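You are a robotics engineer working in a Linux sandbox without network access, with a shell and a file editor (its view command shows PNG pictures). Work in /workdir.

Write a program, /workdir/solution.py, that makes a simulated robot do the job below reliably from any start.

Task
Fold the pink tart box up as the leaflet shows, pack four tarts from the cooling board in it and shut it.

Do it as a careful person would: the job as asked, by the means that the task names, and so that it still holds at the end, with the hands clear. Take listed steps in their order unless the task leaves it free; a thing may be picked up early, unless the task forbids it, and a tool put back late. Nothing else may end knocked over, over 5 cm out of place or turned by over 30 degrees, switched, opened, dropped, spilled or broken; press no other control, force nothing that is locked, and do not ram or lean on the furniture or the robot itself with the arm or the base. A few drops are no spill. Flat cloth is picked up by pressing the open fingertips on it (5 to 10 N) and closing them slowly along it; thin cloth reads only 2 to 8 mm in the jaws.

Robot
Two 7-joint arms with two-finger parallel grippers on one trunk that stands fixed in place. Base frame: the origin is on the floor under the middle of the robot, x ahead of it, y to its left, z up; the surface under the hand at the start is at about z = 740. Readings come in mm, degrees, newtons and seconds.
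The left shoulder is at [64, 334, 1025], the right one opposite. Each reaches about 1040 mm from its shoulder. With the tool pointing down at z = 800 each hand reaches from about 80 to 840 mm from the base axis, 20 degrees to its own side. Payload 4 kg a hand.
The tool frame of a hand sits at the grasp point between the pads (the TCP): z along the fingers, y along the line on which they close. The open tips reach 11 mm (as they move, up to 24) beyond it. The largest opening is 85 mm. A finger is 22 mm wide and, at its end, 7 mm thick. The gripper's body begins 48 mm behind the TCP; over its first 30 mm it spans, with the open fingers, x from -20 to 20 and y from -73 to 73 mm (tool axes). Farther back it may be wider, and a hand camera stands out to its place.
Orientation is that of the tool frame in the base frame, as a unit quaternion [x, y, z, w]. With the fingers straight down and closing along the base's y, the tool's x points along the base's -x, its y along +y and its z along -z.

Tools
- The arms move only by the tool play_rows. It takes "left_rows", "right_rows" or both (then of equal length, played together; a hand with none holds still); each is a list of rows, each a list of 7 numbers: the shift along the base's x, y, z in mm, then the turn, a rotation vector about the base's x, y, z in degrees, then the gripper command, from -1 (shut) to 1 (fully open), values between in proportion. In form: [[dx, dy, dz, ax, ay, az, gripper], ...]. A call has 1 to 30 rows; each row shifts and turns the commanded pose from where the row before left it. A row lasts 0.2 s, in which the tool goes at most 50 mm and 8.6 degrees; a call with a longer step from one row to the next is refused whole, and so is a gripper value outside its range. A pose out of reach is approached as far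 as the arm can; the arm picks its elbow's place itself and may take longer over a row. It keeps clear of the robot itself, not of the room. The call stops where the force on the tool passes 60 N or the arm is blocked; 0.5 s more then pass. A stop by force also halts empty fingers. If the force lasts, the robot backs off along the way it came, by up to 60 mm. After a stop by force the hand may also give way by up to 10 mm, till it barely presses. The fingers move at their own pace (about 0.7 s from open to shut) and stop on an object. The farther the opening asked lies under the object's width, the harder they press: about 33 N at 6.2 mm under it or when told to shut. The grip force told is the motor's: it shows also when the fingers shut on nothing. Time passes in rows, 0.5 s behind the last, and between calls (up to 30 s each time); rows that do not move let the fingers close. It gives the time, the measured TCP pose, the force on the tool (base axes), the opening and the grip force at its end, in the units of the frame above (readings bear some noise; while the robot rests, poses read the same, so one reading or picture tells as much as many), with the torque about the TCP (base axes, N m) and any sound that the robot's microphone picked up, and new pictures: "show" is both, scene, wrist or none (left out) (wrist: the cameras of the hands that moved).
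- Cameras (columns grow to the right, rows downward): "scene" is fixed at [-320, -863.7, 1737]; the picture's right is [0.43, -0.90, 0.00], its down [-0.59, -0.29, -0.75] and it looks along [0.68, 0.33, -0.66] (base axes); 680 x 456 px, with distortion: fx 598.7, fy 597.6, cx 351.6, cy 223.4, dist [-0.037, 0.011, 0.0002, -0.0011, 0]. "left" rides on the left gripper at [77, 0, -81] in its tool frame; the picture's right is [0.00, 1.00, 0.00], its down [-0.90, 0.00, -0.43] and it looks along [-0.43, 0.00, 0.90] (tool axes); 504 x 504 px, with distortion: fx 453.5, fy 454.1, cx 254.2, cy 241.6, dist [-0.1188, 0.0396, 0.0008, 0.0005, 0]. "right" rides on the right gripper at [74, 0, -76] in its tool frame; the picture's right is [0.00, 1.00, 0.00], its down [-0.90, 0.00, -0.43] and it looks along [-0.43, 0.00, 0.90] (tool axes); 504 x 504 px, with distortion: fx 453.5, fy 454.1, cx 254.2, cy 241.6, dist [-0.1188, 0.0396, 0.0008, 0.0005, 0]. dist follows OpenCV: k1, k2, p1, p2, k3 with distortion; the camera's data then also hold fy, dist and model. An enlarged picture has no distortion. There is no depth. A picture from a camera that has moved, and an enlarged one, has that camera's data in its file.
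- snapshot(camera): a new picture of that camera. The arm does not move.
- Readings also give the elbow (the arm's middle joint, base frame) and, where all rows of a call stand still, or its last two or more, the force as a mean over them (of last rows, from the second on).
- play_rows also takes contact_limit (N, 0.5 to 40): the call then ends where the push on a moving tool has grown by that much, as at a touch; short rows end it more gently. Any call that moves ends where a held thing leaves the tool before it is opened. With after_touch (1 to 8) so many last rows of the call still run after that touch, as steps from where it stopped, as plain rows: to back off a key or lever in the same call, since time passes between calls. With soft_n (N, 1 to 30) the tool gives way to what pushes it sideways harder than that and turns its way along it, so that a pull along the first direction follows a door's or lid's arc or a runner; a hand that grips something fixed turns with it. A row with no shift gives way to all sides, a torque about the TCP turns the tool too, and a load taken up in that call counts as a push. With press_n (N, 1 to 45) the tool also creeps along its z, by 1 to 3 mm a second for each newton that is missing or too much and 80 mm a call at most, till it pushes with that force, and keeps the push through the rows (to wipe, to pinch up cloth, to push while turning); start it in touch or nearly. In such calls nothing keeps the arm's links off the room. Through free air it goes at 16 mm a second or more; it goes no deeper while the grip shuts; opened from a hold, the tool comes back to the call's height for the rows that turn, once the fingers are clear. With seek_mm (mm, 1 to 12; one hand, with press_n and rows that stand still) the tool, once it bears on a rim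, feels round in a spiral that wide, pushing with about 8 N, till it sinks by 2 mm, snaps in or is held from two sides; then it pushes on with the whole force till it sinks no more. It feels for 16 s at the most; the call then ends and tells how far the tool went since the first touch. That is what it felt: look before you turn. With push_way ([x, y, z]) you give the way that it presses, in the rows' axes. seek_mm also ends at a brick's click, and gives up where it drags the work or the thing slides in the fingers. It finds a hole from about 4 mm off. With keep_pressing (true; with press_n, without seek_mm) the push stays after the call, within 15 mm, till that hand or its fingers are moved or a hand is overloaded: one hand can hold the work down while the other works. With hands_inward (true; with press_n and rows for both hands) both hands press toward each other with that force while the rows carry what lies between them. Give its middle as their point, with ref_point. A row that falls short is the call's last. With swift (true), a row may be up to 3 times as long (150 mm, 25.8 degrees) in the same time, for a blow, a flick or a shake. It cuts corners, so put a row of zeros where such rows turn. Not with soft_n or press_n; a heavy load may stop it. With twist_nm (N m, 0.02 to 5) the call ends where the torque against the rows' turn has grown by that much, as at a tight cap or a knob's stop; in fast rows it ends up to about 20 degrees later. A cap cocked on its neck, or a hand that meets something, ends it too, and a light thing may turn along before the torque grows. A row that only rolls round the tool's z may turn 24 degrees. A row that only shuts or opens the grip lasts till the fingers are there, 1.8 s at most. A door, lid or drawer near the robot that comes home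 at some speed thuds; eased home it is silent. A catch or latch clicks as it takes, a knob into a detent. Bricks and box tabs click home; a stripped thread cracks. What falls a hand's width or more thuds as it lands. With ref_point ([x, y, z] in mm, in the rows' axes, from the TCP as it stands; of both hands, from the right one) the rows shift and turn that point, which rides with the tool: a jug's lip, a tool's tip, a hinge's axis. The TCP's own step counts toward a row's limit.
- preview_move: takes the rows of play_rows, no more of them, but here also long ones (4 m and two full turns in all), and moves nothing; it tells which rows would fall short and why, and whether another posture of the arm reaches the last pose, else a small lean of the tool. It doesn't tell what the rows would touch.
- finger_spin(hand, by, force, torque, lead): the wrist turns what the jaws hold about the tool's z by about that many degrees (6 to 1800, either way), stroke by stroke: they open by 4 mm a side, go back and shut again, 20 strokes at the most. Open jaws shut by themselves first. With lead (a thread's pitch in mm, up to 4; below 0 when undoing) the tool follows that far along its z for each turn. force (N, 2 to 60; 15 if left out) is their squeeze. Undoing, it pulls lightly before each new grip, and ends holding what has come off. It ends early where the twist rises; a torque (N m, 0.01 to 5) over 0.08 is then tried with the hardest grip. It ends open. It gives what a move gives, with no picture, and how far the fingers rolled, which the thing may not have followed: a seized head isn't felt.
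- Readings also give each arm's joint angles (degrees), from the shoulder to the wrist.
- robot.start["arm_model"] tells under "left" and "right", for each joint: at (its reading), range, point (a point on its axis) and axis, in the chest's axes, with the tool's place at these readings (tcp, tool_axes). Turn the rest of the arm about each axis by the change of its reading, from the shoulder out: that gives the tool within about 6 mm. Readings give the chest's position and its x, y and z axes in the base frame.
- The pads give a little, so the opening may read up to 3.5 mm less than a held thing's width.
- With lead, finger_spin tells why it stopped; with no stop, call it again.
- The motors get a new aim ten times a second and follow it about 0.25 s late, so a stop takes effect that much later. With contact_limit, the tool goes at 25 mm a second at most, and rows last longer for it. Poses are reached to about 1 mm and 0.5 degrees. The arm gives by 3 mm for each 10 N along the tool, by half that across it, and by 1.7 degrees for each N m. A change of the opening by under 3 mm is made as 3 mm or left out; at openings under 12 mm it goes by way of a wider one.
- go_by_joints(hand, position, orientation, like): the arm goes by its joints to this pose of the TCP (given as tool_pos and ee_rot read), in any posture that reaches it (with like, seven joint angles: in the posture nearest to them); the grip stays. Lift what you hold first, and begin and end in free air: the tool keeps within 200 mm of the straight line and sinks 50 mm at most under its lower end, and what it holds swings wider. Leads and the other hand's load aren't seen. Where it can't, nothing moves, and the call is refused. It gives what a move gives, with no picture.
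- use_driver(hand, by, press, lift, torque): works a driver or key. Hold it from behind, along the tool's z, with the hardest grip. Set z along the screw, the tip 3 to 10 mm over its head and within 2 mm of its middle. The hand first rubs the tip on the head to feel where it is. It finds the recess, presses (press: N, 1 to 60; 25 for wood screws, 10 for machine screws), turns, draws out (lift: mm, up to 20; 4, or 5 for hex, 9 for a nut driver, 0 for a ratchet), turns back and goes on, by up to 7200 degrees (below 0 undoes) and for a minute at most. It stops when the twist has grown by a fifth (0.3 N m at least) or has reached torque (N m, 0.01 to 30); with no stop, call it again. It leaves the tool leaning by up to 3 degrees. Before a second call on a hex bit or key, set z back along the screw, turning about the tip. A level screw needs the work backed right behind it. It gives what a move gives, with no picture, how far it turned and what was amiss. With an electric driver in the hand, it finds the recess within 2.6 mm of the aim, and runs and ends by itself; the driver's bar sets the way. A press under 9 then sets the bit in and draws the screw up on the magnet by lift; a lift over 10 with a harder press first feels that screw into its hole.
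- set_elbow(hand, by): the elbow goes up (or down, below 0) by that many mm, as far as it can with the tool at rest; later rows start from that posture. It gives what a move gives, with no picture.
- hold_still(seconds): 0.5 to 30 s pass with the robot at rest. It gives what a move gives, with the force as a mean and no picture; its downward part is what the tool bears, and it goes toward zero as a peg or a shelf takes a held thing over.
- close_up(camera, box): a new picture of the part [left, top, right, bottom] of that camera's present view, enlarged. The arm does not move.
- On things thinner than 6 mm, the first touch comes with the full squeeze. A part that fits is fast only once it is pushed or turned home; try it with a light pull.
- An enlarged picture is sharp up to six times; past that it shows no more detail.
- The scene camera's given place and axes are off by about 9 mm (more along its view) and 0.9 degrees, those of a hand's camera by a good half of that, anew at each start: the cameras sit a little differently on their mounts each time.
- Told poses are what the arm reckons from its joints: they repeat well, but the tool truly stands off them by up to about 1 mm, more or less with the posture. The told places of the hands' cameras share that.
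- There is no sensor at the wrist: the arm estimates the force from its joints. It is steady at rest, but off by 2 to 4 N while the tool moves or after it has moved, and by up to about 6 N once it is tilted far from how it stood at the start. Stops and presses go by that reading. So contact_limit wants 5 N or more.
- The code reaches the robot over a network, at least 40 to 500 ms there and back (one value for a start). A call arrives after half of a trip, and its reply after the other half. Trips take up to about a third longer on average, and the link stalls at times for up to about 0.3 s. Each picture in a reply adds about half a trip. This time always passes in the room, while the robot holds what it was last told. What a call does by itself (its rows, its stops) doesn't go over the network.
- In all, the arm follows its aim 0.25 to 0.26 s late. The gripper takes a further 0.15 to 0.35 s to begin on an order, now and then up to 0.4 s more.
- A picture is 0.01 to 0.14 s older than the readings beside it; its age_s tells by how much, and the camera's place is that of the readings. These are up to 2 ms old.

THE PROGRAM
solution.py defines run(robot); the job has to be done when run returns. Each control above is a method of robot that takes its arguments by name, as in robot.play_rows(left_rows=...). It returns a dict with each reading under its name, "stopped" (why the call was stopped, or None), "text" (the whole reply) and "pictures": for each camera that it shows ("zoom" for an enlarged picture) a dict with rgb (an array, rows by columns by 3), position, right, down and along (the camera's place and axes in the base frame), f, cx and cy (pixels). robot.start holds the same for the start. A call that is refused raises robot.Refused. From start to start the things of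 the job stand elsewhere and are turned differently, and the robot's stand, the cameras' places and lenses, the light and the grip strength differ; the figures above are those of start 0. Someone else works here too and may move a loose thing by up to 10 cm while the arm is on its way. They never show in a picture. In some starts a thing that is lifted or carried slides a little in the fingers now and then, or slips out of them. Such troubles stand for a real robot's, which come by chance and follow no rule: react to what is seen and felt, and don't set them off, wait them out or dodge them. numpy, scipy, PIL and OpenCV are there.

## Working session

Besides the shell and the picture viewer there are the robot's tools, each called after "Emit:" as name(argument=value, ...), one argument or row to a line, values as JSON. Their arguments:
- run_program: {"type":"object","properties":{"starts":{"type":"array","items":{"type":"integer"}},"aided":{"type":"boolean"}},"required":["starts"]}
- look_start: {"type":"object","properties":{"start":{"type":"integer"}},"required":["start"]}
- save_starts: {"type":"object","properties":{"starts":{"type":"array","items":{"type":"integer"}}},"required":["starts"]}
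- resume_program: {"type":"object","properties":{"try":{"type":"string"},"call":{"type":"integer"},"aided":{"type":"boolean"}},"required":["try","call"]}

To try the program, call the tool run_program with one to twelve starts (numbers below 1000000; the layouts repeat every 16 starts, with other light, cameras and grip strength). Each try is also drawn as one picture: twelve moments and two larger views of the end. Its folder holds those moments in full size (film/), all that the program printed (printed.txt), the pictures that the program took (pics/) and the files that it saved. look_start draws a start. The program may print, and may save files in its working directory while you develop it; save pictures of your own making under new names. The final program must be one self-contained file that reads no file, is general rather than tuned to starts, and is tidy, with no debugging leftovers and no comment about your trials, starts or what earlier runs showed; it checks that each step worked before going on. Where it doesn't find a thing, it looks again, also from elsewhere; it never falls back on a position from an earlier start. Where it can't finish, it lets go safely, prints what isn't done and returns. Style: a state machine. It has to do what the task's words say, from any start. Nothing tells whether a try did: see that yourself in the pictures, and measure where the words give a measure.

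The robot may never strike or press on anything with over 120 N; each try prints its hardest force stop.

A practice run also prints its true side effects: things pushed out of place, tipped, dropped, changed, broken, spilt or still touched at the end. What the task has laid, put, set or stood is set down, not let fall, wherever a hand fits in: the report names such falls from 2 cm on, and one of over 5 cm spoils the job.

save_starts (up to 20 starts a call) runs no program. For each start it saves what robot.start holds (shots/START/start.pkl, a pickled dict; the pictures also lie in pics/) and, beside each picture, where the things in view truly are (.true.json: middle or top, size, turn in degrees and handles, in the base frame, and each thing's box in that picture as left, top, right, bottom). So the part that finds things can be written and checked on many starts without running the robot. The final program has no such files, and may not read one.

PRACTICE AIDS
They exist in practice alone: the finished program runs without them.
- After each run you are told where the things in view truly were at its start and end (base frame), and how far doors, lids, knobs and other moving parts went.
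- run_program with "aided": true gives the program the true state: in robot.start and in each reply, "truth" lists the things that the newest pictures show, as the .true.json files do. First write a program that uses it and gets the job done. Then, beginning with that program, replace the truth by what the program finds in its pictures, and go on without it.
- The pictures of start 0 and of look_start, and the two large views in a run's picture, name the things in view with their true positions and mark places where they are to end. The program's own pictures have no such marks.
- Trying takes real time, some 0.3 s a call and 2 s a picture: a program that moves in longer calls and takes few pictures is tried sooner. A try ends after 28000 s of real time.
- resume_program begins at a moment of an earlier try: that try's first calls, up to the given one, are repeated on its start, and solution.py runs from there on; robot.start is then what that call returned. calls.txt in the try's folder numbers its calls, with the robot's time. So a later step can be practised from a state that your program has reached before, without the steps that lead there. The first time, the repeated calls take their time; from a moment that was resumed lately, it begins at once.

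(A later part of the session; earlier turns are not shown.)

Emit:
run_program(
  starts=[19,24,26,27,28,29,31,18],
  aided=true,
)

```text
start 19: the program ran to its end; ended at 1066 s after 497 calls; force stops 0; side effects: none; picture: runs/065_start19/film.png
truly, at the start (base frame, mm): pink tart box middle [595.0, -510.0, 741.0], turned 122.0 degrees; tart middle [779.0, -236.0, 759.0], turned -121.0 degrees; pink tart box inside top [594.0, -511.0, 743.0], turned 122.0 degrees; tart middle [748.0, -159.0, 759.0], turned -158.0 degrees; tart middle [843.0, -389.0, 759.0], turned -47.0 degrees; tart middle [811.0, -312.0, 759.0], turned -84.0 degrees; pink tart box back wall middle [507.0, -565.0, 741.0], turned to -0.0 degrees (shut 90.0, open 0.0); pink tart box lid middle [424.0, -617.0, 741.0], turned to 0.0 degrees (shut 90.0, open 0.0); pink tart box left lid wing middle [468.0, -693.0, 741.0], turned to 0.0 degrees (shut 90.0, open 0.0); pink tart box left back ear middle [560.0, -648.0, 741.0], turned to 0.0 degrees (shut 90.0, open 0.0); pink tart box right lid wing middle [375.0, -543.0, 741.0], turned to 0.0 degrees (shut 90.0, open 0.0); pink tart box right back ear middle [456.0, -481.0, 741.0], turned to 0.0 degrees (shut 90.0, open 0.0); pink tart box lid flap middle [345.0, -666.0, 741.0], turned to 0.0 degrees (shut 90.0, open 0.0); pink tart box left side middle [647.0, -594.0, 741.0], turned to 0.0 degrees (shut 90.0, open 0.0); crate end middle [287.0, -731.0, 810.0], turned -135.0 degrees; pink tart box right side middle [543.0, -427.0, 741.0], turned to 0.0 degrees (shut 90.0, open 0.0)
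truly, at the end (base frame, mm): pink tart box middle [523.0, -315.0, 741.0], turned 135.0 degrees; pink tart box inside top [521.0, -316.0, 743.0], turned 135.0 degrees; pink tart box right side middle [469.0, -261.0, 763.0], turned to 90.3 degrees (shut 90.0, open 0.0); pink tart box right lid wing middle [470.0, -268.0, 768.0], turned to 95.5 degrees (shut 90.0, open 0.0); pink tart box wall top middle [578.0, -260.0, 785.0], turned to 82.1 degrees (shut 90.0, open 0.0); pink tart box lid flap middle [572.0, -266.0, 766.0], turned to 86.2 degrees (shut 90.0, open 0.0); pink tart box inner wall middle [576.0, -263.0, 764.0], turned to 96.9 degrees (shut 90.0, open 0.0); pink tart box front wall middle [581.0, -258.0, 763.0], turned to 89.4 degrees (shut 90.0, open 0.0); pink tart box lid middle [517.0, -320.0, 784.0], turned to 93.3 degrees (shut 90.0, open 0.0); pink tart box back wall middle [464.0, -373.0, 763.0], turned to 87.1 degrees (shut 90.0, open 0.0); pink tart box left back ear middle [503.0, -407.0, 763.0], turned to 89.4 degrees (shut 90.0, open 0.0); pink tart box left lid wing middle [569.0, -368.0, 768.0], turned to 96.3 degrees (shut 90.0, open 0.0); pink tart box left side middle [576.0, -370.0, 763.0], turned to 90.5 degrees (shut 90.0, open 0.0); crate end middle [287.0, -731.0, 810.0], turned -135.0 degrees; crate end middle [260.0, -758.0, 810.0], turned -135.0 degrees; cross divider middle [233.0, -785.0, 781.0], turned -135.0 degrees
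truly, parts that move: pink tart box back wall turns from 90 (shut) to 0 (open) degrees: -0 at the start, -0.1 to 90.6 on the way, 87.1 at the end; pink tart box lid turns from 90 (shut) to 0 (open) degrees: 0 at the start, -2.4 to 93.3 on the way, 93.3 at the end; pink tart box left lid wing turns from 90 (shut) to 0 (open) degrees: 0 at the start, 0 to 162.6 on the way, 96.3 at the end; pink tart box left back ear turns from 90 (shut) to 0 (open) degrees: 0 at the start, -66.5 to 158.1 on the way, 89.4 at the end; pink tart box right lid wing turns from 90 (shut) to 0 (open) degrees: 0 at the start, 0 to 161.4 on the way, 95.5 at the end; pink tart box right back ear turns from 90 (shut) to 0 (open) degrees: 0 at the start, -61.1 to 154 on the way, 89.4 at the end; pink tart box lid flap turns from 90 (shut) to 0 (open) degrees: 0 at the start, 0 to 110.1 on the way, 86.2 at the end; pink tart box left side turns from 90 (shut) to 0 (open) degrees: 0 at the start, -0.1 to 157.1 on the way, 90.5 at the end
end c497 t1066 real 636s err[-0.6, -2.4, 0.6] 0.2 LBE92/89 | FW89 WT82 IW97 BW87 LID93 FL86 LS90 LBE89 LFE90 LW96 RS90 RBE89 RFE90 RW96

start 24: the program ran to its end; ended at 1008 s after 490 calls; force stops 0; side effects: none; picture: runs/065_start24/film.png
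truly, at the start (base frame, mm): pink tart box middle [576.0, -472.0, 741.0], turned 136.0 degrees; tart middle [826.0, -357.0, 759.0], turned 78.0 degrees; pink tart box inside top [574.0, -474.0, 743.0], turned 136.0 degrees; tart middle [881.0, -419.0, 759.0], turned 41.0 degrees; tart middle [772.0, -294.0, 759.0], turned 115.0 degrees; tart middle [717.0, -232.0, 759.0], turned 152.0 degrees; pink tart box lid middle [436.0, -617.0, 741.0], turned to 0.0 degrees (shut 90.0, open 0.0); pink tart box back wall middle [504.0, -547.0, 741.0], turned to -0.0 degrees (shut 90.0, open 0.0); pink tart box left lid wing middle [498.0, -681.0, 741.0], turned to 0.0 degrees (shut 90.0, open 0.0); pink tart box right lid wing middle [370.0, -558.0, 741.0], turned to 0.0 degrees (shut 90.0, open 0.0); pink tart box left back ear middle [575.0, -614.0, 741.0], turned to 0.0 degrees (shut 90.0, open 0.0); pink tart box right back ear middle [434.0, -478.0, 741.0], turned to 0.0 degrees (shut 90.0, open 0.0); pink tart box lid flap middle [371.0, -685.0, 741.0], turned to 0.0 degrees (shut 90.0, open 0.0); crate end middle [287.0, -731.0, 810.0], turned -135.0 degrees; crate end middle [260.0, -758.0, 810.0], turned -135.0 degrees; pink tart box left side middle [646.0, -540.0, 741.0], turned to 0.0 degrees (shut 90.0, open 0.0)
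truly, at the end (base frame, mm): pink tart box middle [506.0, -336.0, 741.0], turned 134.0 degrees; pink tart box inside top [504.0, -337.0, 743.0], turned 134.0 degrees; pink tart box right side middle [453.0, -281.0, 763.0], turned to 90.3 degrees (shut 90.0, open 0.0); pink tart box right lid wing middle [454.0, -288.0, 767.0], turned to 96.1 degrees (shut 90.0, open 0.0); pink tart box wall top middle [562.0, -281.0, 785.0], turned to 83.8 degrees (shut 90.0, open 0.0); pink tart box lid flap middle [556.0, -287.0, 765.0], turned to 85.8 degrees (shut 90.0, open 0.0); pink tart box inner wall middle [559.0, -284.0, 764.0], turned to 95.2 degrees (shut 90.0, open 0.0); pink tart box front wall middle [565.0, -279.0, 763.0], turned to 89.3 degrees (shut 90.0, open 0.0); pink tart box lid middle [500.0, -341.0, 783.0], turned to 93.7 degrees (shut 90.0, open 0.0); pink tart box back wall middle [446.0, -393.0, 763.0], turned to 87.1 degrees (shut 90.0, open 0.0); pink tart box left back ear middle [485.0, -428.0, 763.0], turned to 89.4 degrees (shut 90.0, open 0.0); pink tart box left lid wing middle [551.0, -390.0, 767.0], turned to 96.0 degrees (shut 90.0, open 0.0); pink tart box left side middle [558.0, -391.0, 763.0], turned to 90.4 degrees (shut 90.0, open 0.0); crate end middle [287.0, -731.0, 810.0], turned -135.0 degrees; crate end middle [260.0, -758.0, 810.0], turned -135.0 degrees; cross divider middle [233.0, -785.0, 781.0], turned -135.0 degrees
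truly, parts that move: pink tart box lid turns from 90 (shut) to 0 (open) degrees: 0 at the start, -2.4 to 93.7 on the way, 93.7 at the end; pink tart box back wall turns from 90 (shut) to 0 (open) degrees: -0 at the start, -0 to 90.6 on the way, 87.1 at the end; pink tart box left lid wing turns from 90 (shut) to 0 (open) degrees: 0 at the start, 0 to 164 on the way, 96 at the end; pink tart box right lid wing turns from 90 (shut) to 0 (open) degrees: 0 at the start, 0 to 162.8 on the way, 96.1 at the end; pink tart box left back ear turns from 90 (shut) to 0 (open) degrees: 0 at the start, -65.7 to 159.3 on the way, 89.4 at the end; pink tart box right back ear turns from 90 (shut) to 0 (open) degrees: 0 at the start, -65.2 to 153.3 on the way, 89.4 at the end; pink tart box lid flap turns from 90 (shut) to 0 (open) degrees: 0 at the start, 0 to 106.1 on the way, 85.8 at the end; pink tart box left side turns from 90 (shut) to 0 (open) degrees: 0 at the start, -0.1 to 156.7 on the way, 90.4 at the end
end c490 t1008 real 619s err[0.6, -2.2, 0.8] 0.3 WT80/84 LID91/94 LBE93/89 | FW89 WT84 IW95 BW87 LID94 FL86 LS90 LBE89 LFE90 LW96 RS90 RBE89 RFE90 RW96

start 26: the program ran to its end; ended at 1330 s after 587 calls; force stops 0; side effects: none; picture: runs/065_start26/film.png
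truly, at the start (base frame, mm): pink tart box middle [564.0, -453.0, 741.0], turned 141.0 degrees; tart middle [765.0, -262.0, 759.0], turned 71.0 degrees; pink tart box inside top [563.0, -454.0, 743.0], turned 141.0 degrees; tart middle [719.0, -193.0, 759.0], turned 108.0 degrees; tart middle [674.0, -124.0, 759.0], turned 145.0 degrees; tart middle [811.0, -331.0, 759.0], turned 34.0 degrees; juice cup middle [612.0, 216.0, 758.0], turned -45.0 degrees; juice strainer middle [675.0, 152.0, 753.0], turned -45.0 degrees; pink tart box right back ear middle [424.0, -471.0, 741.0], turned to 0.0 degrees (shut 90.0, open 0.0); pink tart box right lid wing middle [367.0, -556.0, 741.0], turned to 0.0 degrees (shut 90.0, open 0.0); pink tart box back wall middle [499.0, -533.0, 741.0], turned to -0.0 degrees (shut 90.0, open 0.0); pink tart box lid middle [438.0, -610.0, 741.0], turned to 0.0 degrees (shut 90.0, open 0.0); pink tart box right side middle [488.0, -391.0, 741.0], turned to 0.0 degrees (shut 90.0, open 0.0); spindle cap middle [735.0, 99.0, 748.0], turned -45.0 degrees; crate end middle [287.0, -731.0, 810.0], turned -135.0 degrees; pink tart box lid flap middle [379.0, -682.0, 741.0], turned to 0.0 degrees (shut 90.0, open 0.0)
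truly, at the end (base frame, mm): pink tart box middle [508.0, -267.0, 741.0], turned 150.0 degrees; tart middle [495.0, -219.0, 752.0], turned -157.0 degrees; pink tart box inside top [507.0, -268.0, 743.0], turned 150.0 degrees; tart middle [519.0, -304.0, 752.0], turned -8.0 degrees; tart middle [554.0, -254.0, 752.0], turned 48.0 degrees; tart middle [464.0, -275.0, 752.0], turned 140.0 degrees; pink tart box right side middle [442.0, -229.0, 763.0], turned to 91.8 degrees (shut 90.0, open 0.0); pink tart box right lid wing middle [415.0, -288.0, 845.0], turned to 96.6 degrees (shut 90.0, open 0.0); pink tart box wall top middle [547.0, -198.0, 785.0], turned to 82.6 degrees (shut 90.0, open 0.0); pink tart box lid flap middle [488.0, -301.0, 913.0], turned to 92.9 degrees (shut 90.0, open 0.0); pink tart box lid middle [467.0, -337.0, 848.0], turned to 57.6 degrees (shut 90.0, open 0.0); pink tart box inner wall middle [545.0, -202.0, 764.0], turned to 96.4 degrees (shut 90.0, open 0.0); pink tart box front wall middle [548.0, -196.0, 763.0], turned to 89.4 degrees (shut 90.0, open 0.0); pink tart box right back ear middle [424.0, -309.0, 762.0], turned to 88.9 degrees (shut 90.0, open 0.0); pink tart box left lid wing middle [536.0, -358.0, 845.0], turned to 96.4 degrees (shut 90.0, open 0.0); pink tart box back wall middle [461.0, -349.0, 759.0], turned to 52.5 degrees (shut 90.0, open 0.0)
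truly, parts that move: pink tart box right back ear turns from 90 (shut) to 0 (open) degrees: 0 at the start, -68.7 to 153.3 on the way, 88.9 at the end; pink tart box right lid wing turns from 90 (shut) to 0 (open) degrees: 0 at the start, 0 to 163.9 on the way, 96.6 at the end; pink tart box back wall turns from 90 (shut) to 0 (open) degrees: -0 at the start, -0 to 90.6 on the way, 52.5 at the end; pink tart box lid turns from 90 (shut) to 0 (open) degrees: 0 at the start, -2.4 to 93.6 on the way, 57.6 at the end; pink tart box right side turns from 90 (shut) to 0 (open) degrees: 0 at the start, 0 to 157.8 on the way, 91.8 at the end; pink tart box lid flap turns from 90 (shut) to 0 (open) degrees: 0 at the start, 0 to 157.2 on the way, 92.9 at the end; pink tart box left lid wing turns from 90 (shut) to 0 (open) degrees: 0 at the start, 0 to 162.7 on the way, 96.4 at the end; pink tart box left back ear turns from 90 (shut) to 0 (open) degrees: 0 at the start, -68.5 to 158.8 on the way, 89.4 at the end
c485 stow_box: the lid is not shut
c518 stow_box: the lid is not shut
c552 stow_box: the lid is not shut
c586 stow_box: the lid is not shut
Not done: shutting the lid
end c587 t1330 real 866s err[-1.2, -2.7, 0.9] -0.2 FW86/89 WT78/83 BW60/52 LID49/58 FL86/93 LBE92/89 RW92/97 | FW89 WT83 IW96 BW52 LID58 FL93 LS92 LBE89 LFE90 LW96 RS92 RBE89 RFE90 RW97

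start 27: the program ran to its end; ended at 844 s after 466 calls; force stops 0; side effects: none; picture: runs/065_start27/film.png
truly, at the start (base frame, mm): pink tart box middle [570.0, -336.0, 741.0], turned 132.0 degrees; tart middle [784.0, -108.0, 759.0], turned -164.0 degrees; pink tart box inside top [569.0, -337.0, 743.0], turned 132.0 degrees; tart middle [806.0, -188.0, 759.0], turned -127.0 degrees; tart middle [828.0, -268.0, 759.0], turned -90.0 degrees; tart middle [851.0, -348.0, 759.0], turned -53.0 degrees; pink tart box lid middle [420.0, -470.0, 741.0], turned to 0.0 degrees (shut 90.0, open 0.0); pink tart box back wall middle [493.0, -405.0, 741.0], turned to -0.0 degrees (shut 90.0, open 0.0); pink tart box right lid wing middle [359.0, -406.0, 741.0], turned to 0.0 degrees (shut 90.0, open 0.0); pink tart box left lid wing middle [477.0, -538.0, 741.0], turned to 0.0 degrees (shut 90.0, open 0.0); pink tart box right back ear middle [429.0, -332.0, 741.0], turned to 0.0 degrees (shut 90.0, open 0.0); juice strainer middle [675.0, 152.0, 753.0], turned -45.0 degrees; pink tart box left back ear middle [559.0, -478.0, 741.0], turned to 0.0 degrees (shut 90.0, open 0.0); juice cup middle [612.0, 216.0, 758.0], turned -45.0 degrees; pink tart box lid flap middle [350.0, -533.0, 741.0], turned to 0.0 degrees (shut 90.0, open 0.0); spindle cap middle [735.0, 99.0, 748.0], turned -45.0 degrees
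truly, at the end (base frame, mm): pink tart box middle [536.0, -300.0, 741.0], turned 135.0 degrees; pink tart box inside top [535.0, -301.0, 743.0], turned 135.0 degrees; pink tart box right side middle [483.0, -246.0, 763.0], turned to 90.4 degrees (shut 90.0, open 0.0); pink tart box right lid wing middle [484.0, -253.0, 767.0], turned to 96.0 degrees (shut 90.0, open 0.0); pink tart box wall top middle [592.0, -245.0, 785.0], turned to 82.5 degrees (shut 90.0, open 0.0); pink tart box lid flap middle [586.0, -251.0, 765.0], turned to 85.8 degrees (shut 90.0, open 0.0); pink tart box inner wall middle [589.0, -248.0, 764.0], turned to 96.5 degrees (shut 90.0, open 0.0); pink tart box front wall middle [595.0, -243.0, 763.0], turned to 89.4 degrees (shut 90.0, open 0.0); pink tart box lid middle [531.0, -305.0, 783.0], turned to 93.7 degrees (shut 90.0, open 0.0); pink tart box back wall middle [477.0, -358.0, 763.0], turned to 87.1 degrees (shut 90.0, open 0.0); pink tart box left back ear middle [517.0, -392.0, 763.0], turned to 89.4 degrees (shut 90.0, open 0.0); pink tart box left lid wing middle [582.0, -353.0, 767.0], turned to 96.2 degrees (shut 90.0, open 0.0); pink tart box left side middle [590.0, -354.0, 763.0], turned to 90.5 degrees (shut 90.0, open 0.0); crate end middle [287.0, -731.0, 810.0], turned -135.0 degrees; crate end middle [260.0, -758.0, 810.0], turned -135.0 degrees; cross divider middle [233.0, -785.0, 781.0], turned -135.0 degrees
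truly, parts that move: pink tart box lid turns from 90 (shut) to 0 (open) degrees: 0 at the start, -2.4 to 93.7 on the way, 93.7 at the end; pink tart box back wall turns from 90 (shut) to 0 (open) degrees: -0 at the start, -0 to 90.6 on the way, 87.1 at the end; pink tart box right lid wing turns from 90 (shut) to 0 (open) degrees: 0 at the start, 0 to 162.9 on the way, 96 at the end; pink tart box left lid wing turns from 90 (shut) to 0 (open) degrees: 0 at the start, 0 to 163.3 on the way, 96.2 at the end; pink tart box right back ear turns from 90 (shut) to 0 (open) degrees: 0 at the start, -66.2 to 156.3 on the way, 89.4 at the end; pink tart box left back ear turns from 90 (shut) to 0 (open) degrees: 0 at the start, -67.4 to 158.1 on the way, 89.4 at the end; pink tart box lid flap turns from 90 (shut) to 0 (open) degrees: 0 at the start, 0 to 107.1 on the way, 85.8 at the end; pink tart box right side turns from 90 (shut) to 0 (open) degrees: 0 at the start, 0 to 156.6 on the way, 90.4 at the end
end c466 t844 real 532s err[0.2, -1.2, 1.4] 0.4 LBE92/89 | FW89 WT82 IW96 BW87 LID94 FL86 LS90 LBE89 LFE90 LW96 RS90 RBE89 RFE90 RW96

start 28: the program ran to its end; ended at 990 s after 473 calls; force stops 0; side effects: none; picture: runs/065_start28/film.png
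truly, at the start (base frame, mm): pink tart box middle [617.0, -430.0, 741.0], turned 94.0 degrees; tart middle [976.0, -312.0, 759.0], turned 48.0 degrees; pink tart box inside top [615.0, -430.0, 743.0], turned 94.0 degrees; tart middle [791.0, -145.0, 759.0], turned 159.0 degrees; tart middle [852.0, -201.0, 759.0], turned 122.0 degrees; tart middle [914.0, -257.0, 759.0], turned 85.0 degrees; pink tart box back wall middle [514.0, -437.0, 741.0], turned to -0.0 degrees (shut 90.0, open 0.0); pink tart box lid middle [416.0, -444.0, 741.0], turned to 0.0 degrees (shut 90.0, open 0.0); pink tart box right back ear middle [508.0, -340.0, 741.0], turned to 0.0 degrees (shut 90.0, open 0.0); pink tart box right lid wing middle [407.0, -356.0, 741.0], turned to 0.0 degrees (shut 90.0, open 0.0); pink tart box left back ear middle [522.0, -535.0, 741.0], turned to 0.0 degrees (shut 90.0, open 0.0); pink tart box left lid wing middle [420.0, -533.0, 741.0], turned to 0.0 degrees (shut 90.0, open 0.0); pink tart box right side middle [610.0, -332.0, 741.0], turned to 0.0 degrees (shut 90.0, open 0.0); pink tart box lid flap middle [323.0, -451.0, 741.0], turned to 0.0 degrees (shut 90.0, open 0.0); pink tart box left side middle [624.0, -528.0, 741.0], turned to 0.0 degrees (shut 90.0, open 0.0); crate end middle [393.0, -696.0, 810.0], turned -135.0 degrees
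truly, at the end (base frame, mm): pink tart box middle [587.0, -322.0, 741.0], turned 135.0 degrees; pink tart box inside top [586.0, -323.0, 743.0], turned 135.0 degrees; pink tart box right side middle [533.0, -268.0, 763.0], turned to 90.4 degrees (shut 90.0, open 0.0); pink tart box right lid wing middle [534.0, -275.0, 768.0], turned to 95.3 degrees (shut 90.0, open 0.0); pink tart box wall top middle [643.0, -266.0, 785.0], turned to 81.0 degrees (shut 90.0, open 0.0); pink tart box lid flap middle [637.0, -272.0, 768.0], turned to 86.6 degrees (shut 90.0, open 0.0); pink tart box inner wall middle [640.0, -269.0, 764.0], turned to 97.9 degrees (shut 90.0, open 0.0); pink tart box front wall middle [645.0, -264.0, 763.0], turned to 89.4 degrees (shut 90.0, open 0.0); pink tart box lid middle [582.0, -327.0, 785.0], turned to 92.8 degrees (shut 90.0, open 0.0); pink tart box right back ear middle [495.0, -341.0, 763.0], turned to 89.4 degrees (shut 90.0, open 0.0); pink tart box back wall middle [529.0, -380.0, 763.0], turned to 87.0 degrees (shut 90.0, open 0.0); crate end middle [393.0, -696.0, 810.0], turned -135.0 degrees; pink tart box left back ear middle [569.0, -414.0, 763.0], turned to 89.3 degrees (shut 90.0, open 0.0); pink tart box left lid wing middle [634.0, -374.0, 768.0], turned to 95.9 degrees (shut 90.0, open 0.0); pink tart box left side middle [642.0, -376.0, 763.0], turned to 90.1 degrees (shut 90.0, open 0.0); crate end middle [366.0, -723.0, 810.0], turned -135.0 degrees
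truly, parts that move: pink tart box back wall turns from 90 (shut) to 0 (open) degrees: -0 at the start, -0 to 90.6 on the way, 87 at the end; pink tart box lid turns from 90 (shut) to 0 (open) degrees: 0 at the start, -2.4 to 92.8 on the way, 92.8 at the end; pink tart box right back ear turns from 90 (shut) to 0 (open) degrees: 0 at the start, -60.6 to 156.2 on the way, 89.4 at the end; pink tart box right lid wing turns from 90 (shut) to 0 (open) degrees: 0 at the start, -0.4 to 161.1 on the way, 95.3 at the end; pink tart box left back ear turns from 90 (shut) to 0 (open) degrees: 0 at the start, -48.5 to 158.8 on the way, 89.3 at the end; pink tart box left lid wing turns from 90 (shut) to 0 (open) degrees: 0 at the start, 0 to 162 on the way, 95.9 at the end; pink tart box right side turns from 90 (shut) to 0 (open) degrees: 0 at the start, 0 to 155.3 on the way, 90.4 at the end; pink tart box lid flap turns from 90 (shut) to 0 (open) degrees: 0 at the start, 0 to 110 on the way, 86.6 at the end
end c473 t990 real 623s err[-0.3, -0.0, 0.1] -0.3 LBE93/89 LW99/96 | FW89 WT81 IW98 BW87 LID93 FL87 LS90 LBE89 LFE90 LW96 RS90 RBE89 RFE90 RW95

start 29: the program ran to its end; ended at 901 s after 498 calls; force stops 0; side effects: none; picture: runs/065_start29/film.png
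truly, at the start (base frame, mm): pink tart box middle [580.0, -447.0, 741.0], turned 123.0 degrees; tart middle [775.0, -155.0, 759.0], turned 100.0 degrees; pink tart box inside top [578.0, -447.0, 743.0], turned 123.0 degrees; tart middle [848.0, -304.0, 759.0], turned 26.0 degrees; tart middle [812.0, -230.0, 759.0], turned 63.0 degrees; tart middle [739.0, -81.0, 759.0], turned 137.0 degrees; pink tart box right back ear middle [440.0, -421.0, 741.0], turned to 0.0 degrees (shut 90.0, open 0.0); pink tart box right side middle [526.0, -364.0, 741.0], turned to 0.0 degrees (shut 90.0, open 0.0); pink tart box back wall middle [493.0, -503.0, 741.0], turned to -0.0 degrees (shut 90.0, open 0.0); juice strainer middle [675.0, 152.0, 753.0], turned -45.0 degrees; pink tart box right lid wing middle [361.0, -484.0, 741.0], turned to 0.0 degrees (shut 90.0, open 0.0); pink tart box lid middle [411.0, -556.0, 741.0], turned to 0.0 degrees (shut 90.0, open 0.0); juice cup middle [612.0, 216.0, 758.0], turned -45.0 degrees; spindle cap middle [735.0, 99.0, 748.0], turned -45.0 degrees; pink tart box right front ear middle [615.0, -307.0, 741.0], turned to -0.0 degrees (shut 90.0, open 0.0); pink tart box left back ear middle [547.0, -585.0, 741.0], turned to 0.0 degrees (shut 90.0, open 0.0)
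truly, at the end (base frame, mm): pink tart box middle [525.0, -314.0, 741.0], turned 134.0 degrees; pink tart box inside top [524.0, -315.0, 743.0], turned 134.0 degrees; pink tart box right side middle [473.0, -259.0, 763.0], turned to 90.3 degrees (shut 90.0, open 0.0); pink tart box right lid wing middle [474.0, -266.0, 767.0], turned to 96.2 degrees (shut 90.0, open 0.0); pink tart box wall top middle [582.0, -260.0, 785.0], turned to 81.8 degrees (shut 90.0, open 0.0); pink tart box lid flap middle [576.0, -265.0, 766.0], turned to 86.2 degrees (shut 90.0, open 0.0); pink tart box inner wall middle [579.0, -262.0, 764.0], turned to 97.1 degrees (shut 90.0, open 0.0); pink tart box front wall middle [585.0, -257.0, 763.0], turned to 89.4 degrees (shut 90.0, open 0.0); pink tart box lid middle [520.0, -319.0, 784.0], turned to 93.3 degrees (shut 90.0, open 0.0); pink tart box right back ear middle [433.0, -331.0, 763.0], turned to 89.4 degrees (shut 90.0, open 0.0); pink tart box back wall middle [466.0, -371.0, 763.0], turned to 87.1 degrees (shut 90.0, open 0.0); pink tart box left back ear middle [505.0, -406.0, 763.0], turned to 89.4 degrees (shut 90.0, open 0.0); pink tart box left lid wing middle [571.0, -368.0, 767.0], turned to 95.9 degrees (shut 90.0, open 0.0); pink tart box left side middle [578.0, -369.0, 763.0], turned to 90.2 degrees (shut 90.0, open 0.0); crate end middle [287.0, -731.0, 810.0], turned -135.0 degrees; crate end middle [260.0, -758.0, 810.0], turned -135.0 degrees
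truly, parts that move: pink tart box right back ear turns from 90 (shut) to 0 (open) degrees: 0 at the start, -64.3 to 154.2 on the way, 89.4 at the end; pink tart box right side turns from 90 (shut) to 0 (open) degrees: 0 at the start, 0 to 156.2 on the way, 90.3 at the end; pink tart box back wall turns from 90 (shut) to 0 (open) degrees: -0 at the start, -0 to 90.6 on the way, 87.1 at the end; pink tart box right lid wing turns from 90 (shut) to 0 (open) degrees: 0 at the start, 0 to 163.1 on the way, 96.2 at the end; pink tart box lid turns from 90 (shut) to 0 (open) degrees: 0 at the start, -2.4 to 93.4 on the way, 93.3 at the end; pink tart box right front ear turns from 90 (shut) to 0 (open) degrees: -0 at the start, -64.3 to 141.9 on the way, 89.6 at the end; pink tart box left back ear turns from 90 (shut) to 0 (open) degrees: 0 at the start, -66.8 to 158.8 on the way, 89.4 at the end; pink tart box front wall turns from 90 (shut) to 0 (open) degrees: -0 at the start, -0 to 90.8 on the way, 89.4 at the end
end c498 t901 real 610s err[0.6, -2.1, 1.1] 0.3 LID91/93 LBE92/89 | FW89 WT82 IW97 BW87 LID93 FL86 LS90 LBE89 LFE90 LW96 RS90 RBE89 RFE90 RW96

start 31: the program ran to its end; ended at 646 s after 299 calls; force stops 1, the hardest at 64 N; side effects: none; picture: runs/065_start31/film.png
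truly, at the start (base frame, mm): pink tart box middle [663.0, 34.0, 741.0], turned -178.0 degrees; tart middle [734.0, 330.0, 759.0], turned 117.0 degrees; pink tart box inside top [663.0, 32.0, 743.0], turned -178.0 degrees; tart middle [570.0, 358.0, 759.0], turned -169.0 degrees; tart middle [816.0, 316.0, 759.0], turned 80.0 degrees; tart middle [652.0, 344.0, 759.0], turned 154.0 degrees; pink tart box right side middle [565.0, 29.0, 741.0], turned to 0.0 degrees (shut 90.0, open 0.0); pink tart box right back ear middle [569.0, -73.0, 741.0], turned to 0.0 degrees (shut 90.0, open 0.0); pink tart box right front ear middle [560.0, 135.0, 741.0], turned to -0.0 degrees (shut 90.0, open 0.0); spindle cap middle [450.0, 590.0, 748.0], turned 0.0 degrees; pink tart box right lid wing middle [583.0, -174.0, 741.0], turned to 0.0 degrees (shut 90.0, open 0.0); cooling board middle [692.0, 337.0, 745.0], turned 80.0 degrees; juice strainer middle [370.0, 585.0, 753.0], turned 0.0 degrees; pink tart box back wall middle [667.0, -70.0, 741.0], turned to -0.0 degrees (shut 90.0, open 0.0); pink tart box front wall middle [658.0, 137.0, 741.0], turned to -0.0 degrees (shut 90.0, open 0.0); press spindle middle [370.0, 700.0, 782.0], turned 0.0 degrees
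truly, at the end (base frame, mm): pink tart box middle [538.0, 30.0, 741.0], turned -176.0 degrees; tart middle [734.0, 330.0, 759.0], turned 117.0 degrees; pink tart box inside top [538.0, 28.0, 743.0], turned -176.0 degrees; tart middle [570.0, 358.0, 759.0], turned -169.0 degrees; tart middle [652.0, 344.0, 759.0], turned 154.0 degrees; pink tart box right side middle [462.0, 24.0, 763.0], turned to 89.8 degrees (shut 90.0, open 0.0); pink tart box right front ear middle [483.0, 105.0, 763.0], turned to 88.0 degrees (shut 90.0, open 0.0); pink tart box inner wall middle [532.0, 109.0, 792.0], turned to 69.9 degrees (shut 90.0, open 0.0); pink tart box wall top middle [530.0, 130.0, 784.0], turned to 31.0 degrees (shut 90.0, open 0.0); pink tart box front wall middle [531.0, 121.0, 761.0], turned to 63.5 degrees (shut 90.0, open 0.0); pink tart box right back ear middle [492.0, -52.0, 763.0], turned to 90.6 degrees (shut 90.0, open 0.0); pink tart box left front ear middle [582.0, 113.0, 764.0], turned to 87.8 degrees (shut 90.0, open 0.0); pink tart box lid middle [554.0, -171.0, 742.0], turned to -0.1 degrees (shut 90.0, open 0.0); pink tart box lid flap middle [561.0, -264.0, 741.0], turned to 0.0 degrees (shut 90.0, open 0.0); pink tart box left lid wing middle [642.0, -167.0, 742.0], turned to 0.1 degrees (shut 90.0, open 0.0); crate end middle [720.0, -314.0, 810.0], turned -90.0 degrees
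truly, parts that move: pink tart box right side turns from 90 (shut) to 0 (open) degrees: 0 at the start, 0 to 155.9 on the way, 89.8 at the end; pink tart box right back ear turns from 90 (shut) to 0 (open) degrees: 0 at the start, -63.5 to 156.3 on the way, 90.6 at the end; pink tart box right front ear turns from 90 (shut) to 0 (open) degrees: -0 at the start, -63.5 to 154.5 on the way, 88 at the end; pink tart box right lid wing turns from 90 (shut) to 0 (open) degrees: 0 at the start, 0 to 0 on the way, -0 at the end; pink tart box back wall turns from 90 (shut) to 0 (open) degrees: -0 at the start, -0 to 8.2 on the way, 0.1 at the end; pink tart box front wall turns from 90 (shut) to 0 (open) degrees: -0 at the start, -0 to 112.6 on the way, 63.5 at the end; pink tart box lid turns from 90 (shut) to 0 (open) degrees: 0 at the start, -0.4 to 0 on the way, -0.1 at the end; pink tart box wall top turns from 90 (shut) to 0 (open) degrees: 0 at the start, -13.8 to 58.5 on the way, 31 at the end
c181 roll_front: the front wall did not rise
c234 roll_front: the tabs did not click into their slots
c254 roll_front: the left arm stopped: stopped in row 3 (left hand): the force on the tool passed its limit at 64 N (the readings are from after the stop); the commanded pose is now the measured one
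c296 roll_front: the tabs did not click into their slots
Not done: latching the front wall, raising the back wall, folding the lid's wings and flap, packing four tarts, shutting the lid
end c299 t646 real 414s err[1.5, 2.3, 0.4] -0.4 FW67/64 WT0/31 IW96/70 | FW64 WT31 IW70 LS88 LBE92 LFE88 RS90 RBE91 RFE88

start 18: the program ran to its end; ended at 185 s after 88 calls; force stops 0; side effects: none; picture: runs/065_start18/film.png
truly, at the start (base frame, mm): pink tart box middle [645.0, 78.0, 741.0], turned -175.0 degrees; tart middle [762.0, 302.0, 759.0], turned 126.0 degrees; pink tart box inside top [646.0, 76.0, 743.0], turned -175.0 degrees; tart middle [679.0, 304.0, 759.0], turned 163.0 degrees; tart middle [596.0, 305.0, 759.0], turned -160.0 degrees; tart middle [845.0, 301.0, 759.0], turned 89.0 degrees; pink tart box right front ear middle [539.0, 174.0, 741.0], turned to -0.0 degrees (shut 90.0, open 0.0); pink tart box inner wall middle [632.0, 230.0, 741.0], turned to 0.0 degrees (shut 90.0, open 0.0); pink tart box wall top middle [634.0, 205.0, 741.0], turned to 0.0 degrees (shut 90.0, open 0.0); pink tart box front wall middle [636.0, 180.0, 741.0], turned to -0.0 degrees (shut 90.0, open 0.0); pink tart box right back ear middle [557.0, -33.0, 741.0], turned to 0.0 degrees (shut 90.0, open 0.0); pink tart box right side middle [548.0, 69.0, 741.0], turned to 0.0 degrees (shut 90.0, open 0.0); cooling board middle [720.0, 303.0, 745.0], turned 89.0 degrees; juice strainer middle [370.0, 585.0, 753.0], turned 0.0 degrees; spindle cap middle [450.0, 590.0, 748.0], turned 0.0 degrees; pink tart box right lid wing middle [576.0, -134.0, 741.0], turned to 0.0 degrees (shut 90.0, open 0.0)
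truly, at the end (base frame, mm): pink tart box middle [530.0, 48.0, 742.0], turned -178.0 degrees; tart middle [762.0, 302.0, 759.0], turned 126.0 degrees; pink tart box inside top [530.0, 47.0, 743.0], turned -178.0 degrees; tart middle [679.0, 304.0, 759.0], turned 163.0 degrees; tart middle [596.0, 305.0, 759.0], turned -160.0 degrees; tart middle [845.0, 301.0, 759.0], turned 89.0 degrees; pink tart box right side middle [432.0, 45.0, 742.0], turned to 0.0 degrees (shut 90.0, open 0.0); pink tart box right front ear middle [429.0, 151.0, 742.0], turned to 0.0 degrees (shut 90.0, open 0.0); pink tart box front wall middle [527.0, 152.0, 742.0], turned to 0.0 degrees (shut 90.0, open 0.0); pink tart box right back ear middle [436.0, -57.0, 742.0], turned to 0.0 degrees (shut 90.0, open 0.0); pink tart box wall top middle [526.0, 176.0, 742.0], turned to 0.0 degrees (shut 90.0, open 0.0); pink tart box inner wall middle [526.0, 201.0, 742.0], turned to -0.0 degrees (shut 90.0, open 0.0); pink tart box back wall middle [534.0, -55.0, 742.0], turned to -0.0 degrees (shut 90.0, open 0.0); pink tart box left side middle [629.0, 51.0, 742.0], turned to -0.0 degrees (shut 90.0, open 0.0); pink tart box left front ear middle [625.0, 157.0, 742.0], turned to 0.0 degrees (shut 90.0, open 0.0); pink tart box right lid wing middle [448.0, -158.0, 741.0], turned to 0.0 degrees (shut 90.0, open 0.0)
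truly, parts that move: pink tart box right front ear turns from 90 (shut) to 0 (open) degrees: -0 at the start, -0 to -0 on the way, 0 at the end; pink tart box inner wall turns from 90 (shut) to 0 (open) degrees: 0 at the start, 0 to 0 on the way, -0 at the end; pink tart box wall top turns from 90 (shut) to 0 (open) degrees: 0 at the start, 0 to 0 on the way, 0 at the end; pink tart box front wall turns from 90 (shut) to 0 (open) degrees: -0 at the start, -0 to -0 on the way, 0 at the end; pink tart box right back ear turns from 90 (shut) to 0 (open) degrees: 0 at the start, 0 to 0 on the way, 0 at the end; pink tart box right side turns from 90 (shut) to 0 (open) degrees: 0 at the start, 0 to 0 on the way, 0 at the end; pink tart box right lid wing turns from 90 (shut) to 0 (open) degrees: 0 at the start, 0 to 0 on the way, 0 at the end; pink tart box back wall turns from 90 (shut) to 0 (open) degrees: -0 at the start, -0 to -0 on the way, -0 at the end
c44 place_box: the right arm stopped: out of reach
While letting go: the right arm stopped: out of reach
While letting go: the right arm stopped: out of reach
While letting go: the left arm stopped: out of reach
c58 place_box: the right arm stopped: out of reach
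c71 place_box: the right arm stopped: out of reach
c82 place_box: the right arm stopped: out of reach
While letting go: the right arm stopped: out of reach
While letting go: the right arm stopped: out of reach
While letting go: the left arm stopped: out of reach
Not done: folding up the sides, folding in the ears, latching the front wall, raising the back wall, folding the lid's wings and flap, packing four tarts, shutting the lid
end c88 t185 real 80s err[0.5, 1.0, 1.2] 0.2  |
```

```bash
cd /workdir && wc -l src/*.py
```

```text
  139 src/a_base.py
  375 src/b_sight.py
  304 src/c_arm.py
  140 src/d_push.py
  865 src/e_job.py
 1823 total
```

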